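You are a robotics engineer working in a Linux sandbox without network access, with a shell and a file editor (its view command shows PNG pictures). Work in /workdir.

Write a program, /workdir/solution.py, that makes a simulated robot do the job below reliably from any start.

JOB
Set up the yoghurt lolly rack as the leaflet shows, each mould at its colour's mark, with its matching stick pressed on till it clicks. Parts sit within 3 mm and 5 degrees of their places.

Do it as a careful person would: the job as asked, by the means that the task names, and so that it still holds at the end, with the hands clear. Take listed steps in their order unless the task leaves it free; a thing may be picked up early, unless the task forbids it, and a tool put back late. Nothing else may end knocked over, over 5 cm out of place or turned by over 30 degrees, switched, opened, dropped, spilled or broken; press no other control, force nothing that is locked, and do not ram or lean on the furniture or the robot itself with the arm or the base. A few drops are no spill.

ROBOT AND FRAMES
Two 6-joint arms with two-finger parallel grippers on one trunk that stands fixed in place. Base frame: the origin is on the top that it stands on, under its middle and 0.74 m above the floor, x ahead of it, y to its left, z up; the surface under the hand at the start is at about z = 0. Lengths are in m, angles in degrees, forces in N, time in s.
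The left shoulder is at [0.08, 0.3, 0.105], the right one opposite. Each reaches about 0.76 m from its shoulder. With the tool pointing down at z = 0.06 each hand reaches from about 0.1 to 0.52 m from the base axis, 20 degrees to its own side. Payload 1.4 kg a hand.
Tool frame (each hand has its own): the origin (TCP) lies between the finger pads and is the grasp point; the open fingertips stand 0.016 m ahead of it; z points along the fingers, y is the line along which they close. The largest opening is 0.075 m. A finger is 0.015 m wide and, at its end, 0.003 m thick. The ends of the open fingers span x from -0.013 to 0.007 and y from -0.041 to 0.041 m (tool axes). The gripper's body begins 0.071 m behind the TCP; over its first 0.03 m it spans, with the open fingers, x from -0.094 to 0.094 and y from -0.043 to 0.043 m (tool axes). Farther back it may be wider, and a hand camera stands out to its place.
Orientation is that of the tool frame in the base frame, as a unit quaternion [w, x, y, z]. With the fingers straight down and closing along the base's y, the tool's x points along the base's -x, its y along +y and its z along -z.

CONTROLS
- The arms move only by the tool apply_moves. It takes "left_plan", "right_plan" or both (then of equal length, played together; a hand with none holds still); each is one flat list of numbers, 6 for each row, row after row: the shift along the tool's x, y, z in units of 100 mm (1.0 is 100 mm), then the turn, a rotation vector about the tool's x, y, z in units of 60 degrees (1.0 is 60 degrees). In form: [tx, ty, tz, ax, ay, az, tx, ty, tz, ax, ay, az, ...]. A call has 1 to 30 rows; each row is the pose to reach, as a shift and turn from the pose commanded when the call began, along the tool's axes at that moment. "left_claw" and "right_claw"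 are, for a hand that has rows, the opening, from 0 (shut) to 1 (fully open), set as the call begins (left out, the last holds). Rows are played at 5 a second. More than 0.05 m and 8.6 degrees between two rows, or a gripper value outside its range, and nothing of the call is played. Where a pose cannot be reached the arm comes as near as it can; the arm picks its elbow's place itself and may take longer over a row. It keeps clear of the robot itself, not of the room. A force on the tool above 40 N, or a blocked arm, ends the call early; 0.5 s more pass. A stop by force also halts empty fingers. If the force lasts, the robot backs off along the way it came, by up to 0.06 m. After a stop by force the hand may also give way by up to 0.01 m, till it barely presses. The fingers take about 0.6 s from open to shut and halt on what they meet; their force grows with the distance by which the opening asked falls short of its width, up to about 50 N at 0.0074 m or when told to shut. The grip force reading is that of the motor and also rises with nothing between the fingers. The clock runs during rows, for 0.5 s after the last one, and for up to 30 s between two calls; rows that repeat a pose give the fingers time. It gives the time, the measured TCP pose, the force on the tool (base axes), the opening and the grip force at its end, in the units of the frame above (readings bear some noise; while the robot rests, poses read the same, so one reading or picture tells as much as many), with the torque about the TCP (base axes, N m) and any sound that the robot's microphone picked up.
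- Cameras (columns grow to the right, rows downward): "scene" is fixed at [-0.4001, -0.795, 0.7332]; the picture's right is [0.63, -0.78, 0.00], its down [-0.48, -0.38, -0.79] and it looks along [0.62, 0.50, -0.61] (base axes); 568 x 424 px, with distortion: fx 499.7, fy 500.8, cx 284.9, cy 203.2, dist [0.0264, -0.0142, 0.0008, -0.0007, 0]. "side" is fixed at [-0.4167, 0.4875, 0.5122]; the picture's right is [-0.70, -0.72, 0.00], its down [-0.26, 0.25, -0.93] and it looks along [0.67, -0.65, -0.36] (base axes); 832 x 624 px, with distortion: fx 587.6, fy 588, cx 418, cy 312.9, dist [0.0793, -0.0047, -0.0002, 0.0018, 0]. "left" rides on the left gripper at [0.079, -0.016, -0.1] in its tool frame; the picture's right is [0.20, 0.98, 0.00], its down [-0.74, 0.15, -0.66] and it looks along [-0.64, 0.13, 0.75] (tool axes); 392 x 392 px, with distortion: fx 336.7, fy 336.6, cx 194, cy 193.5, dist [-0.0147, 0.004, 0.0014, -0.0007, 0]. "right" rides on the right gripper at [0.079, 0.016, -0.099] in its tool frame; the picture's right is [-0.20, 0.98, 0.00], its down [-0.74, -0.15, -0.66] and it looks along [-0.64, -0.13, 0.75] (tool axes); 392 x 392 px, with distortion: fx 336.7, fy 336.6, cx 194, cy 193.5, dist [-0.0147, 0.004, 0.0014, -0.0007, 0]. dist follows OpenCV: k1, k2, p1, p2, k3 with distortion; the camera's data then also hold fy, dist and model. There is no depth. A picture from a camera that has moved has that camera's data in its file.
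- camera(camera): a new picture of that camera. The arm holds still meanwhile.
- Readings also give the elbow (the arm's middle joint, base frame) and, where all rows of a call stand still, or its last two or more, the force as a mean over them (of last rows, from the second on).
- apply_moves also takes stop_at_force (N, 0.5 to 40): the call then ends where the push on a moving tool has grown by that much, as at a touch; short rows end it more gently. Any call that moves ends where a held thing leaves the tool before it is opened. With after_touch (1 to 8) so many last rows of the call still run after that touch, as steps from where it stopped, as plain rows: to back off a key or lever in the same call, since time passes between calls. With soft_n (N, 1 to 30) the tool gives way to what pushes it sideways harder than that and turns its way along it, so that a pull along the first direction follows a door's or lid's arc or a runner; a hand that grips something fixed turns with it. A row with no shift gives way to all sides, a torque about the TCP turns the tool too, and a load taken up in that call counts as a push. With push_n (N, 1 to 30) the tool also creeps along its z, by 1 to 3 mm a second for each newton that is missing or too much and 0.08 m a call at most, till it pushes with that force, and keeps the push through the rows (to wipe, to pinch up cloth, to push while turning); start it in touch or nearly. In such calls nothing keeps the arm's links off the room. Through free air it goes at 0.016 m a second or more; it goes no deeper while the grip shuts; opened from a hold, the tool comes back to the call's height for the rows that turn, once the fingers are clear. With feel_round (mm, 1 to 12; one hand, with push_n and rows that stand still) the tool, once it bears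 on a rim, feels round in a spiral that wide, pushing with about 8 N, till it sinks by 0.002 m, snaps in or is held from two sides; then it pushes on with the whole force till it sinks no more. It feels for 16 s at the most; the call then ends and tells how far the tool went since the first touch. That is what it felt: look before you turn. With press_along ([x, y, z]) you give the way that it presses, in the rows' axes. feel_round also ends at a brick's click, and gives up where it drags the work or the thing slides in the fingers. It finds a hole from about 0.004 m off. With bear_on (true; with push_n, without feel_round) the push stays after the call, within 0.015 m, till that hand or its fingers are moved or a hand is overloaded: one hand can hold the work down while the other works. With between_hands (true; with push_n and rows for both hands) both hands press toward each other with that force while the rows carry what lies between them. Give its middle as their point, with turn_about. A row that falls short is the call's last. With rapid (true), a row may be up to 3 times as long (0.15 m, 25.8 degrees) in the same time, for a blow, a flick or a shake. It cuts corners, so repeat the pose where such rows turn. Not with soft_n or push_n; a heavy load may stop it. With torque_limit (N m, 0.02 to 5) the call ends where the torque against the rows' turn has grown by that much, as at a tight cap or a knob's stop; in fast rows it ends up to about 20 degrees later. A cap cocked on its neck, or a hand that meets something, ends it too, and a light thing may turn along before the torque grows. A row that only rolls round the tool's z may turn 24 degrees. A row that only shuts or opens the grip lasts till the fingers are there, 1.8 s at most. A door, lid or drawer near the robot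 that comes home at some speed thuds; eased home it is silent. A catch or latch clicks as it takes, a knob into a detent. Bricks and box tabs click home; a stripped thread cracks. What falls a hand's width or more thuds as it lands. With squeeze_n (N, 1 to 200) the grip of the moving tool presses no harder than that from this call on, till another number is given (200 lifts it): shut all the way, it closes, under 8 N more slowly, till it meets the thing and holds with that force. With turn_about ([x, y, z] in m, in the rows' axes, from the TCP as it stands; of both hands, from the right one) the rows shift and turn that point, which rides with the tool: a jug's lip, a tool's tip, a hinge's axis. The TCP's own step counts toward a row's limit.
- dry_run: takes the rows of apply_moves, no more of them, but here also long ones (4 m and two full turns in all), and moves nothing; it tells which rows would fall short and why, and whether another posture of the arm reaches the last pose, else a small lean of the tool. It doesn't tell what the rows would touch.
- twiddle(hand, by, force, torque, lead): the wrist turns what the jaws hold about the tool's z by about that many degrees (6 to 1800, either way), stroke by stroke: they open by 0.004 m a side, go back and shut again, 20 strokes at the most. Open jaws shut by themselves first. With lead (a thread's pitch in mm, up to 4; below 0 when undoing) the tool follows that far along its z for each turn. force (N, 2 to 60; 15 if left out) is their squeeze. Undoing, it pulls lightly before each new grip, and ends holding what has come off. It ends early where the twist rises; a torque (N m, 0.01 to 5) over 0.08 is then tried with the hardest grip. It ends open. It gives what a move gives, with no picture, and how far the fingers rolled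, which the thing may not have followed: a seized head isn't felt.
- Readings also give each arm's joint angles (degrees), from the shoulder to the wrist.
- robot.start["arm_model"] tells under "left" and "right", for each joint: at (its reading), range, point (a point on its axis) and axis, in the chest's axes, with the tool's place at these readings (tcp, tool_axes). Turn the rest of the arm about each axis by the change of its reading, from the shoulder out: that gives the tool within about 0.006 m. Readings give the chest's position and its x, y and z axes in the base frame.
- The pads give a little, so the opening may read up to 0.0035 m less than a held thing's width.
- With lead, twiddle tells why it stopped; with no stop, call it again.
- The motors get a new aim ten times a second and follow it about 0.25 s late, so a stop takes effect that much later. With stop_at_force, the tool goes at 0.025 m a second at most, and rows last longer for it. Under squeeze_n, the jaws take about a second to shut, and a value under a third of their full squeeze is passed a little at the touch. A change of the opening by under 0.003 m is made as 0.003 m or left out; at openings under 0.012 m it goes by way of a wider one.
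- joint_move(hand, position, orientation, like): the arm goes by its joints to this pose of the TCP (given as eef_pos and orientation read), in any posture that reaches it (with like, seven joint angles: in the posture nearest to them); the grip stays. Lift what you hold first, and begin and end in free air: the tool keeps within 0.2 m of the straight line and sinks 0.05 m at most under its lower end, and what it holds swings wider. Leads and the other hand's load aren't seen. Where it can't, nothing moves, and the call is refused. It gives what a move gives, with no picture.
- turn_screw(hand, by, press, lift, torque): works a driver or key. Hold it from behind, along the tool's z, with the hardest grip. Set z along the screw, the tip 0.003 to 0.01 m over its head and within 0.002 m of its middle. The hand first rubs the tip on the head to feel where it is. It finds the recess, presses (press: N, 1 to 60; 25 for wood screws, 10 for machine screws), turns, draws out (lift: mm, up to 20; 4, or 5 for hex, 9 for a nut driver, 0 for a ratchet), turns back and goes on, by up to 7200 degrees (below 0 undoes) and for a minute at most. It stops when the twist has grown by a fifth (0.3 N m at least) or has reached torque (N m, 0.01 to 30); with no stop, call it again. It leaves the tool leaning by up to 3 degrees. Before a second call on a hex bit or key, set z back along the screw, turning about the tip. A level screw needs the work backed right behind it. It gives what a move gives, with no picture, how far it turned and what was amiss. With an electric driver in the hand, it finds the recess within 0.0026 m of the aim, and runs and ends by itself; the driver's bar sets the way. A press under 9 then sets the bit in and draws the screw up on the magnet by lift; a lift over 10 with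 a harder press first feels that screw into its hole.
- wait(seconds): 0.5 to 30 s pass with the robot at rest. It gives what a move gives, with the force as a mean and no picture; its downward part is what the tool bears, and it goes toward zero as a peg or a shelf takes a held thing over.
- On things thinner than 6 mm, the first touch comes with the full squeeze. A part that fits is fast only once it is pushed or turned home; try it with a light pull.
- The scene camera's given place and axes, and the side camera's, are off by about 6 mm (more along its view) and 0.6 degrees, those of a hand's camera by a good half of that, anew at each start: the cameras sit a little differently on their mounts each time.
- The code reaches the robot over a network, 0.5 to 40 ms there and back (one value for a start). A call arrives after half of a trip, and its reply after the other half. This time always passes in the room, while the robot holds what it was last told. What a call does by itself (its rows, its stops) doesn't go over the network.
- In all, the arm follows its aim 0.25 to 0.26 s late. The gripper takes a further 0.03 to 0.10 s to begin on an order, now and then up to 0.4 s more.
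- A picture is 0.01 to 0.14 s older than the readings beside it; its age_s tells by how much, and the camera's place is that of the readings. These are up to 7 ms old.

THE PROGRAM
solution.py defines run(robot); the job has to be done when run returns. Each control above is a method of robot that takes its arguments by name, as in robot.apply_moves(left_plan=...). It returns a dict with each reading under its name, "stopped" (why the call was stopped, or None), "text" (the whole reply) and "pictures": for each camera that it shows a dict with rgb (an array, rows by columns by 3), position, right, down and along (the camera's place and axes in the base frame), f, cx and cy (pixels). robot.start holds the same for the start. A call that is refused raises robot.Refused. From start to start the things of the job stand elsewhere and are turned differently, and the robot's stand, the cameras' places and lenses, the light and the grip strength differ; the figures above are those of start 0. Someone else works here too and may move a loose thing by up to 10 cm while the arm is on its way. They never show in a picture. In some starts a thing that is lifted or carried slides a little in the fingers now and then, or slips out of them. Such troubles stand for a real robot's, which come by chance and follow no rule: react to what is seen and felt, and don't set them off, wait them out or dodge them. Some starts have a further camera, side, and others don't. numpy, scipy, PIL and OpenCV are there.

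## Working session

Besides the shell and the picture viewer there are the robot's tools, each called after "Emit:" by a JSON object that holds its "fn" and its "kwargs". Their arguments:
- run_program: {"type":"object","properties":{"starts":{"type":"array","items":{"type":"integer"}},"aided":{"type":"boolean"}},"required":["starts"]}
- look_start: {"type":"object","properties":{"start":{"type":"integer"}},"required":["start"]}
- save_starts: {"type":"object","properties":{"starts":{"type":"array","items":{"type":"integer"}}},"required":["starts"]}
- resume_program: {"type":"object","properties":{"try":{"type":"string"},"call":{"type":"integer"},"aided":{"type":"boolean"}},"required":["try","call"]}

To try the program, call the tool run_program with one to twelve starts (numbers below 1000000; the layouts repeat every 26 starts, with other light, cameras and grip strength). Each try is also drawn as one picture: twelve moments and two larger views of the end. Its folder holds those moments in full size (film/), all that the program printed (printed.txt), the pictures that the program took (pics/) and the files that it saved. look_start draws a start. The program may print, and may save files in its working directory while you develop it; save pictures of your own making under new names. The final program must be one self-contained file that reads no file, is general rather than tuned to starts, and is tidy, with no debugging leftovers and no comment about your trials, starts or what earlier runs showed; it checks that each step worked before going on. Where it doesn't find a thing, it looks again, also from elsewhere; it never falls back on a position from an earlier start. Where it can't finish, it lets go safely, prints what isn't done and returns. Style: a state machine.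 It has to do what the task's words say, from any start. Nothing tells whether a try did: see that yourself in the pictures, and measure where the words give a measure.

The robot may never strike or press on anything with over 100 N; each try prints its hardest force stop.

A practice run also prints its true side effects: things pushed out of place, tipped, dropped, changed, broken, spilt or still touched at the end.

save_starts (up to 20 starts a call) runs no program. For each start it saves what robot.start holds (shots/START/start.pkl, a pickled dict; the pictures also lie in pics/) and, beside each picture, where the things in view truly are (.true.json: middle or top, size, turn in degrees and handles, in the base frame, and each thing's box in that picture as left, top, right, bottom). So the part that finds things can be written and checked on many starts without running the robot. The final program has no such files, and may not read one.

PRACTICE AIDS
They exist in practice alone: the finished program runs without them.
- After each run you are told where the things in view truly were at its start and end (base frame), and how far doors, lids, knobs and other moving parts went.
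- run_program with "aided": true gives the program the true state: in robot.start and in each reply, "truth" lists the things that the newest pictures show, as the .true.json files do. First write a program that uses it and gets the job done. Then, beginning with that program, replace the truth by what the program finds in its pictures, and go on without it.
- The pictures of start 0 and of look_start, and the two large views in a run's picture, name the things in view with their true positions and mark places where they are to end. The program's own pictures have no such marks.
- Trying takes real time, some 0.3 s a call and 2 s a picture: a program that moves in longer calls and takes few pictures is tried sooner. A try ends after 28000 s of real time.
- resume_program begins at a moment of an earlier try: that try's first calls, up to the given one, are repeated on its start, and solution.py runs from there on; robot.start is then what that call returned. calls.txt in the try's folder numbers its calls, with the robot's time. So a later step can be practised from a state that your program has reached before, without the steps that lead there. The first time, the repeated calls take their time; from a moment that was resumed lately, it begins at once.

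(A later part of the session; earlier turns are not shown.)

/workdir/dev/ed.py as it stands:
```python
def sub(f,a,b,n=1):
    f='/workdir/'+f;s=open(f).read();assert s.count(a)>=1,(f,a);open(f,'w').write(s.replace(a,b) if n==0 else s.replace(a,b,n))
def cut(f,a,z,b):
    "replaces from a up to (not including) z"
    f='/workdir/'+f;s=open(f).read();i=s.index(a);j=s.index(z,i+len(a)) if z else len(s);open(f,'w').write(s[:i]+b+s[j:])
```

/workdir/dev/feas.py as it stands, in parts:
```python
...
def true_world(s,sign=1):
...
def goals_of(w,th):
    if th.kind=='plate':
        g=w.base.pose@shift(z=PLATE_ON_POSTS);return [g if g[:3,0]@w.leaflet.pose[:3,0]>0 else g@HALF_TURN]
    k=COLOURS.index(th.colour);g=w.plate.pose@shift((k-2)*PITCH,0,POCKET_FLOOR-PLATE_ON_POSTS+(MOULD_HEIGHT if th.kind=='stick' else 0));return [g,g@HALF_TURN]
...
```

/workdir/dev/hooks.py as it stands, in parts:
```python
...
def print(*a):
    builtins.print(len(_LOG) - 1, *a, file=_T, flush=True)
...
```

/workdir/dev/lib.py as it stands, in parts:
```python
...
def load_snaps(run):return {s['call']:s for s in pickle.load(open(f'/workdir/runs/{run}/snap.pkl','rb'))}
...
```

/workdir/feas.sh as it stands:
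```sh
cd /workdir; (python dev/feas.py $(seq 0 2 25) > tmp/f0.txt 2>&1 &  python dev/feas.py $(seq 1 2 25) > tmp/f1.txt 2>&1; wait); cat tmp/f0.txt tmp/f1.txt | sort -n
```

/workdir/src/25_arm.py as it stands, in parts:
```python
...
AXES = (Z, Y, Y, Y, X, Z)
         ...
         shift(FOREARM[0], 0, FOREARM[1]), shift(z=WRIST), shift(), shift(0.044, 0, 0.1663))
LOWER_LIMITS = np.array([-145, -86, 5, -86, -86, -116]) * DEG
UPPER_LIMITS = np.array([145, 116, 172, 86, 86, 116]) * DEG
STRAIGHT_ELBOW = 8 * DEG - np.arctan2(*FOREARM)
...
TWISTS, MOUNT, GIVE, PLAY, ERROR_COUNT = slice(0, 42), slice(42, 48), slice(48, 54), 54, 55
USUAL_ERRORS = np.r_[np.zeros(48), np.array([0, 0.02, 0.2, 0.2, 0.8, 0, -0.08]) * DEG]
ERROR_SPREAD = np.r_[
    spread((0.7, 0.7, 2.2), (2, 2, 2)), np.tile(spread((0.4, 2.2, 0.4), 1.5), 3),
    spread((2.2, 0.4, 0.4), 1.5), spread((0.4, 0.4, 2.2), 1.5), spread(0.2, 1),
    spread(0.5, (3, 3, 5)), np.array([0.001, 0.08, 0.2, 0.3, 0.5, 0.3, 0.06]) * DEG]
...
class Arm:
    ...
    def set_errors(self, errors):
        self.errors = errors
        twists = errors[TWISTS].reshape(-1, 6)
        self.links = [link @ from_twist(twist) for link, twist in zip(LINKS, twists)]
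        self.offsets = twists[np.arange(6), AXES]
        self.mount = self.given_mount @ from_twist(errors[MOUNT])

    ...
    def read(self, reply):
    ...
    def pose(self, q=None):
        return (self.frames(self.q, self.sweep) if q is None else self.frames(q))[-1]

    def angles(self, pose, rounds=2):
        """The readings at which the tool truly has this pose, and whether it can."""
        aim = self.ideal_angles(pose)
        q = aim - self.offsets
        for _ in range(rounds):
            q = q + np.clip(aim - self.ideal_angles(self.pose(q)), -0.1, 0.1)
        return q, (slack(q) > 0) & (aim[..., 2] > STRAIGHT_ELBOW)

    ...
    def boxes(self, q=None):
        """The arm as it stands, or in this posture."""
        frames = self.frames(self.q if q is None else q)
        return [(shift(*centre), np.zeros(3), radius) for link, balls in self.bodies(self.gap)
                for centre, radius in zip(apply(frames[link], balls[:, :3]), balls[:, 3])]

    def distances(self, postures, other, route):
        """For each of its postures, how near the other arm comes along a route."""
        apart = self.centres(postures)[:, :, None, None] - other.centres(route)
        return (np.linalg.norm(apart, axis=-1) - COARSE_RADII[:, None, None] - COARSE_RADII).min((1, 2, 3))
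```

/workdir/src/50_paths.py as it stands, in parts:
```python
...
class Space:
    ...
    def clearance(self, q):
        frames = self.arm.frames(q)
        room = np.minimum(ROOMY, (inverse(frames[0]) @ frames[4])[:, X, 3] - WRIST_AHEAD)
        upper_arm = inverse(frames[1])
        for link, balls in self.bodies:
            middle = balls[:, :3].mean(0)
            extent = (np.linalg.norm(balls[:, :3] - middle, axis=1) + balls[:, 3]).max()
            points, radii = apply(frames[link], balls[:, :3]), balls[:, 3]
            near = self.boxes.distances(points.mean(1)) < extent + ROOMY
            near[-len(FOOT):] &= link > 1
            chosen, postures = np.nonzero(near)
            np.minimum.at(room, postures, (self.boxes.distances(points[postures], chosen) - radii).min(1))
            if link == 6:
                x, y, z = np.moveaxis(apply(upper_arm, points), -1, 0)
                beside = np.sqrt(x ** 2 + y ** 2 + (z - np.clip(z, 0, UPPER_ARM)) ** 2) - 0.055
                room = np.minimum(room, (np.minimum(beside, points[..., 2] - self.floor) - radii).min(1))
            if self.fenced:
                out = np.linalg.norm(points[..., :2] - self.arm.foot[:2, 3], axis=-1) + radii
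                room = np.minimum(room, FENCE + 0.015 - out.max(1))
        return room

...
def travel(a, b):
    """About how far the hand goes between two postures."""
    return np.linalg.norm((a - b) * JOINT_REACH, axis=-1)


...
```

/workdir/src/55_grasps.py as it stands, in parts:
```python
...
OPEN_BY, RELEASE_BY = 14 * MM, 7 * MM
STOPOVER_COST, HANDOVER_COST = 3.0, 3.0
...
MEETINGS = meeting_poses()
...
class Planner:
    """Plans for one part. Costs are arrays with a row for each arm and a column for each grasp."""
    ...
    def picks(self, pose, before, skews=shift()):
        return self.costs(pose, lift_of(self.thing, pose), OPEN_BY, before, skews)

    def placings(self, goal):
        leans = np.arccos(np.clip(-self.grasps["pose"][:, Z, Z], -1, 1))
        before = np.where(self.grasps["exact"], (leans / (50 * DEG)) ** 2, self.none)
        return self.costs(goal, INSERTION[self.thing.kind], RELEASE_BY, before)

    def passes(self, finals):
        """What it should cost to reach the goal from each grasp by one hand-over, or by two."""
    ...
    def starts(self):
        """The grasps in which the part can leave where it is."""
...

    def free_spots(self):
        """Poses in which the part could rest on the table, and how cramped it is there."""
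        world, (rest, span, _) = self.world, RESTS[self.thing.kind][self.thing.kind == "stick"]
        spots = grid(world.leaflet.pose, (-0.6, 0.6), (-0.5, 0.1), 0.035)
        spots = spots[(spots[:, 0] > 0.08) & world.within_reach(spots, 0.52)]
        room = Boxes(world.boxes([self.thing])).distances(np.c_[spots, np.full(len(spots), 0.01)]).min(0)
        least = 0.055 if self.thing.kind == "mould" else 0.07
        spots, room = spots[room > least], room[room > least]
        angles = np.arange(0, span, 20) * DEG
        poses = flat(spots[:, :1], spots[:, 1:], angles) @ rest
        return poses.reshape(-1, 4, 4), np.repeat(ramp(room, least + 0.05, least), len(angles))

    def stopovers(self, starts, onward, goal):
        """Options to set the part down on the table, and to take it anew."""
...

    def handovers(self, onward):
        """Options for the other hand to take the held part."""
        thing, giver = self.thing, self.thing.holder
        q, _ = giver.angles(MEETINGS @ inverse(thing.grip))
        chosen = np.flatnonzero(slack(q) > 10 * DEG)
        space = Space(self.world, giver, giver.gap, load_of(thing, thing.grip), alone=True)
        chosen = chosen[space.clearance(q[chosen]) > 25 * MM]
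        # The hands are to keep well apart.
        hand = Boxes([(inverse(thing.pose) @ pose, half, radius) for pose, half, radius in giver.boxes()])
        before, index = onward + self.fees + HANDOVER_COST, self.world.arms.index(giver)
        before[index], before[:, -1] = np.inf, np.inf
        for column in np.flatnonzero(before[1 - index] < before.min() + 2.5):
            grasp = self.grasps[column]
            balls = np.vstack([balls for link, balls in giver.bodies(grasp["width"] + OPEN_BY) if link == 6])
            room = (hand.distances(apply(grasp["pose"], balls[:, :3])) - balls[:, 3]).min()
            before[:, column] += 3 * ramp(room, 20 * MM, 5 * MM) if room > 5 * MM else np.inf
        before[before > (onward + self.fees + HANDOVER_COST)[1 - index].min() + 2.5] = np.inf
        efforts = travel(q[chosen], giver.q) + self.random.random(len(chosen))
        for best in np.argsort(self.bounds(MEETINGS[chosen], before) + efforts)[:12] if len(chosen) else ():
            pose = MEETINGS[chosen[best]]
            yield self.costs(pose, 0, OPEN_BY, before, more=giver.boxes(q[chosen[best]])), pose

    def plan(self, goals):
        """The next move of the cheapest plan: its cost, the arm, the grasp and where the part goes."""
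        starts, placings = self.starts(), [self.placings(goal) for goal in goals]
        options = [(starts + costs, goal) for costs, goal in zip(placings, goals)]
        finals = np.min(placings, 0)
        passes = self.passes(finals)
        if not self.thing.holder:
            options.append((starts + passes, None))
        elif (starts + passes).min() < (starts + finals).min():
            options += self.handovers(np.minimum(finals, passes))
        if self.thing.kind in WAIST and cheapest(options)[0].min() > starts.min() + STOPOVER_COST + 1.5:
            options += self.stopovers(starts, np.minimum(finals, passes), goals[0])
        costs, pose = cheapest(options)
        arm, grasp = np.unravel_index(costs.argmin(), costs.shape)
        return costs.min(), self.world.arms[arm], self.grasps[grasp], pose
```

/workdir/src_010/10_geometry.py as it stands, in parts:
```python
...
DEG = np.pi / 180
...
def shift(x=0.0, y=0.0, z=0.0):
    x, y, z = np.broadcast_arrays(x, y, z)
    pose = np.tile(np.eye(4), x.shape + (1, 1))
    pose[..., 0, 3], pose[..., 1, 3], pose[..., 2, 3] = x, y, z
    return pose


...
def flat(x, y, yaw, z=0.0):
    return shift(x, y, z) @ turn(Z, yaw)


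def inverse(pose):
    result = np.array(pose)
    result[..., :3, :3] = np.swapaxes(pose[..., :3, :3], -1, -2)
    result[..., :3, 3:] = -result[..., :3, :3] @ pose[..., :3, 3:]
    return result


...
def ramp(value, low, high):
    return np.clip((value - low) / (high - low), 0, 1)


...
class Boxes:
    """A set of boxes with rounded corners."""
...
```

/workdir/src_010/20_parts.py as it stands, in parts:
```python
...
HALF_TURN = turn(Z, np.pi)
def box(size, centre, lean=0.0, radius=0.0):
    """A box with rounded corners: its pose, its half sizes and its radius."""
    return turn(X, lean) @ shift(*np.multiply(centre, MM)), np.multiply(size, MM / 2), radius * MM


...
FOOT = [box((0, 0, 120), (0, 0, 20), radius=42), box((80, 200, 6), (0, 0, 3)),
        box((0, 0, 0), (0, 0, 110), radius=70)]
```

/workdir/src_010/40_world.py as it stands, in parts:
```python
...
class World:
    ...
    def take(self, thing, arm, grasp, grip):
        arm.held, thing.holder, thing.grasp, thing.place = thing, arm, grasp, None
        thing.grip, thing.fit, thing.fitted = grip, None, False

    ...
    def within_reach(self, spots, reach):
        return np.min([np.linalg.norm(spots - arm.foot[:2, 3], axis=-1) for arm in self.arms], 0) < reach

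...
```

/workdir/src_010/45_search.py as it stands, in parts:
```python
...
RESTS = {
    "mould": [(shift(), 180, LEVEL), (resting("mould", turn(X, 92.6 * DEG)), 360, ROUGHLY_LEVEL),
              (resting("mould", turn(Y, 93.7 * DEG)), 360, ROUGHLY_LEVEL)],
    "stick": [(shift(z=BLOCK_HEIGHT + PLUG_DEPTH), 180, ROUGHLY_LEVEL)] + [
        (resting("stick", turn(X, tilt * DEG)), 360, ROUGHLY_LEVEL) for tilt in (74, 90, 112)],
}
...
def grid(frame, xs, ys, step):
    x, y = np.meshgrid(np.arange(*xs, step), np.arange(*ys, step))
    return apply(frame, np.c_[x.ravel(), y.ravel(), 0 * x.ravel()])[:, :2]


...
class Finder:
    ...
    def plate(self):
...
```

```bash
cd /workdir && python - <<'E'
exec(open('/workdir/dev/ed.py').read())
sub('src/20_parts.py','box((0, 0, 0), (0, 0, 110), radius=70)','box((0, 0, 0), (0, 0, 98), radius=65)')
sub('src/50_paths.py','** 2) - 0.055','** 2) - 0.037')
sub('src/25_arm.py','[-145, -86, 5, -86, -86, -116]','[-145, -86, 5, -87, -87, -117]')
sub('src/25_arm.py','[145, 116, 172, 86, 86, 116]','[145, 116, 172, 87, 87, 117]')
E
cat > tmp/q.py <<'E'
exec(open('/workdir/dev/feas.py').read().split("if __name__")[0])
rng=np.random.default_rng(0)
for s in(8,10,14,16,17,20):
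    w=true_world(s);w.plate.place.pose=goals_of(w,w.plate)[0];out=[]
    for m in w.moulds+w.sticks:m.place.pose=goals_of(w,m)[0]
    m=min(w.sticks,key=lambda t:min(np.linalg.norm((t.pose-a.foot)[:2,3]) for a in w.arms))
    for k in range(12):
        for a in w.arms:a.set_errors(USUAL_ERRORS+rng.normal(size=55)*ERROR_SPREAD*.8)
        P=Planner(w,m);f=np.min([P.placings(x) for x in goals_of(w,m)],0)+P.fees;out.append(round(f.min(),1))
    print(s,*out)
for run in('010_start1','010_start2','010_start4','010_start5'):
    S=load_snaps(run);e=S[max(S)]['errors']
    for x in e:print((x[TWISTS].reshape(-1,6)[np.arange(6),AXES]/DEG).round(1),end=' ')
    print()
E
python tmp/q.py
```

```text
8 0.2 0.5 0.6 0.4 0.6 0.7 0.6 0.5 0.5 0.3 0.4 0.3
10 1.9 2.6 1.6 1.2 1.6 2.5 1.0 1.3 0.7 1.5 1.1 1.8
14 0.3 0.5 0.8 0.3 0.6 0.5 0.3 0.3 0.3 0.3 0.6 0.4
16 0.3 0.4 0.5 0.4 0.4 0.6 0.5 0.3 0.3 0.3 0.3 0.2
17 0.7 1.1 0.5 0.8 0.4 0.6 1.1 0.7 0.9 0.6 1.7 0.4
20 0.3 0.4 0.3 0.1 0.6 0.5 0.3 0.3 0.6 0.5 0.2 0.2
[ 0.4  0.5 -2.1 -0.3 -0.  -0.3] [ 0.7  1.2 -2.3 -2.  -0.   0.8] 
[ 0.2 -0.4  0.3  0.6 -0.5  1.6] [ 0.9  1.1 -1.2 -0.   0.3 -1.7] 
[-1.  -0.3 -1.  -3.1 -2.1 -0.2] [ 0.   0.  -0.9 -1.1  1.1  0.8] 
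[-0.5  0.7 -0.8  0.3 -0.8 -1.6] [ 0.7  0.2 -0.1 -0.3  1.5 -3.5] 
```

```bash
cd /workdir && sh feas.sh | grep '!\|FAIL'; cat > tmp/q.py <<'E'
exec(open('/workdir/dev/feas.py').read().split("if __name__")[0])
for s,x,y in((11,.58,-.38),(25,-.02,-.11),(21,.11,-.52)):
    w=true_world(s);th=min(w.moulds+w.sticks,key=lambda t:np.linalg.norm(t.pose[:2,3]-(x,y)))
    w.plate.place.pose=goals_of(w,w.plate)[0]
    for m in w.moulds:
        if m is not th and th.kind=='stick':m.place.pose=goals_of(w,m)[0]
    G=goals_of(w,th);cost,arm,g,to=Planner(w,th).plan(G);pose=th.pose@g['pose']
    w.take(th,arm,g,inverse(g['pose']));arm.q=arm.angles(pose)[0];arm.gap=g['width'];P=Planner(w,th)
    fin=np.min([P.placings(x) for x in G],0);ps=P.passes(fin);st=P.starts()
    print(s,round(cost,1),arm.side,g['width'],g['pose'][:3,2].round(2),g['pose'][:3,3].round(3),'finals',fin.min(1),(st+ps).min(),'hand',[round(c.min(),1) for c,_ in P.handovers(np.minimum(fin,ps))],'stop',[round(c.min(),1) for c,_ in P.stopovers(st,np.minimum(fin,ps),G[0])][:8])
E
python tmp/q.py | sed 's/np.float64//g'
```

```text
3 17s s_4R> s_1R/29 s_4R> s_1R/29 s6[18]R/59 s1R/54 FAIL(stick [ 0.75 -0.42  0.06] up1.0)
11 9s m1L/36 s_2R/53 s1R/42 FAIL(stick [ 0.75 -0.24  0.02] up0.0) FAIL(stick [ 0.69 -0.51  0.02] up0.0)
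21 15s m1R/36 m4R> s_3R/54 s_4RL s_4R!> s_4R!> s_4R!> s_4R!> s9[29]L/59 FAIL(stick [ 0.11 -0.52  0.02] up0.0)
11 0.9 right 0.021 [ 0.    0.67 -0.74] [-0.    -0.002  0.026] finals [0.969 0.185] 6.184673804121878 hand [(6.4), (6.4), (6.4), (inf), (inf), (7.1), (6.4), (6.4), (inf), (6.4), (6.4), (6.4)] stop [(inf), (inf), (inf), (inf), (inf), (inf), (inf), (inf)]
25 4.3 right 0.04 [-0.   -0.93 -0.37] [0.    0.008 0.021] finals [0.317 0.323] 3.6166652089651756 hand [(3.8), (inf), (4.1), (4.1), (5.3), (inf), (3.8), (4.1), (3.8), (3.8), (4.1), (4.1)] stop [(inf), (inf), (inf), (inf), (inf), (inf), (inf), (inf)]
21 4.2 right 0.012 [-0.   -0.97 -0.24] [ 0.     0.007 -0.022] finals [0.416 0.189] 3.4181208854568492 hand [(inf), (4.0), (inf), (inf), (inf), (inf), (inf), (inf), (inf), (inf), (inf), (inf)] stop [(inf), (inf), (inf), (inf), (inf), (inf), (inf), (inf)]
```

```bash
cd /workdir && python - <<'E'
exec(open('/workdir/dev/ed.py').read())
f='src/55_grasps.py'
cut(f,'    def free_spots(self):','    def handovers','''    def free_spots(self, rest):
        """Poses in which the part could rest on the table, and how cramped it is there."""
        world = self.world
        spots = grid(world.leaflet.pose, (-0.6, 0.6), (-0.5, 0.1), 0.035)
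        spots = spots[(spots[:, 0] > 0.08) & world.within_reach(spots, 0.52)]
        room = Boxes(world.boxes([self.thing])).distances(np.c_[spots, np.full(len(spots), 0.01)]).min(0)
        least = 0.055 if rest[Z, Z] > 0.9 else 0.07
        spots, room = spots[room > least], room[room > least]
        angles = np.arange(0, 360, 20) * DEG
        poses = flat(spots[:, :1], spots[:, 1:], angles) @ rest
        return poses.reshape(-1, 4, 4), np.repeat(ramp(room, least + 0.05, least), len(angles))

    def stopovers(self, starts, onward, goal):
        """Options to set the part down on the table, and to take it anew."""
        onward, options = onward + self.fees, []
        limit = onward.min() + 4 * STOPOVER_COST
        for rest, flip in itertools.product(STOPOVERS[self.thing.kind], (shift(), HALF_TURN)):
            poses, crowding = self.free_spots(rest @ flip)
            detours = crowding + np.linalg.norm(poses[:, :3, 3] - goal[:3, 3], axis=1) + STOPOVER_COST
            bounds = self.bounds(poses, starts) + detours + np.minimum(self.bounds(poses, onward), limit)
            for index in np.argsort(bounds + 2 * self.random.random(len(poses)))[:30]:
                costs = self.picks(poses[index], starts) if np.isfinite(bounds[index]) else self.none
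                if np.isfinite(costs).any():
                    later = min(self.picks(poses[index], onward).min(), limit)
                    options.append((costs + detours[index] + later, poses[index]))
            if options:
                break
        return options

''')
cut(f,'        efforts = travel(q[chosen]','    def plan(self','''        efforts = travel(q[chosen], giver.q) + self.random.random(len(chosen))
        order = chosen[np.argsort(self.bounds(MEETINGS[chosen], before) + efforts)[:60]] if len(chosen) else ()
        options = ((self.costs(MEETINGS[at], 0, OPEN_BY, before, more=giver.boxes(q[at])), MEETINGS[at])
                   for at in order)
        return itertools.islice((option for option in options if np.isfinite(option[0]).any()), 6)

''')
sub(f,'''WAIST =''','''STOPOVERS = {"mould": [rest for rest, _, _ in RESTS["mould"][:2]], "stick": [rest for rest, _, _ in RESTS["stick"][1:3]]}
WAIST =''')
E
sh feas.sh
```

```text
0 7s s_4RL/42 s_2R/48 s_4R> s_1R/29
1 21s m4L> s_4R> s_1L s_4R> s_1R/36 s_4R> s_1R/29
2 7s s_1R/48 s_4R> s_1R/29 s_2R/54
3 17s s_4R> s_1R/29 s_4R> s_1R/29 s6[18]R/59 s1R/54 FAIL(stick [ 0.75 -0.42  0.06] up1.0)
4 6s s_1R/48 s_7[9]RL/48 s_1R/48 s4R/42 s0R/29
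5 7s s_1R/48 s_4R> s_1R/29
6 4s m1L/36 s_4RL s_4RL/29 s1R/29
7 12s m4R> s_5[7]RL s_4RL/36 s_3R/72 s_4R> s_1R/29
8 11s s_1R/48 s_4RL/36 s_4R> s_1R s6RLR
9 13s s_8[9]L> s_1L/29 s_4RL/48 s_2L/59 s4L> s_1L/29
10 12s m_4L> m_2R/48 s_4RL/36 s_4RL s_4RL/29 s_9RLR
11 10s m1L/36 s_2R/53 s1R/42 FAIL(stick [ 0.75 -0.24  0.02] up0.0) FAIL(stick [ 0.69 -0.51  0.02] up0.0)
12 17s m1L/36 m4R> s_4R> s_1R s_2R/48 s_4R> s_1R/29
13 20s s_7[15]R> s_1R/29 s_4R> s_1R/29 s_4R> s_1R/29 s1R/42 s7RLR
14 8s s_4RL s_2R/48 s_5R> s_1R
15 3s m2L/29 s_4RL s_4RL/29 s1R/29
16 6s s_4RL s_4RL s_4R> s_1L/29
17 12s m4R> s_4RL s_4R> s_1R/29
18 9s s_4RL s_4R> s_4RL/29 s_4RL s2L/29
19 15s m4R> s_4R/78 s_1R/48 s_4R> s_1R/29 s_4R> s_1R/29
20 13s s_2R/59 s_6R> s_1R/29 s_4R> s_1R
21 14s m1R/36 m4R> s_3R/54 s_4RL s_4R> s_1L/42 s9[29]L/59
22 11s m1L/29 m5L> m1R/29 s_4RL s_5R> s_1R/29 s1R/29
23 8s m2R/54 s_4RL/42 s_4R> s_1R/29
24 8s m1R/29 s_4RL/29 s_4RL/48 s_4R> s_1R/29
25 9s m_4RL m1R/36 s_2R/59 s_6[10]R> s_1R/29 s_4R/66 s1R/42
```

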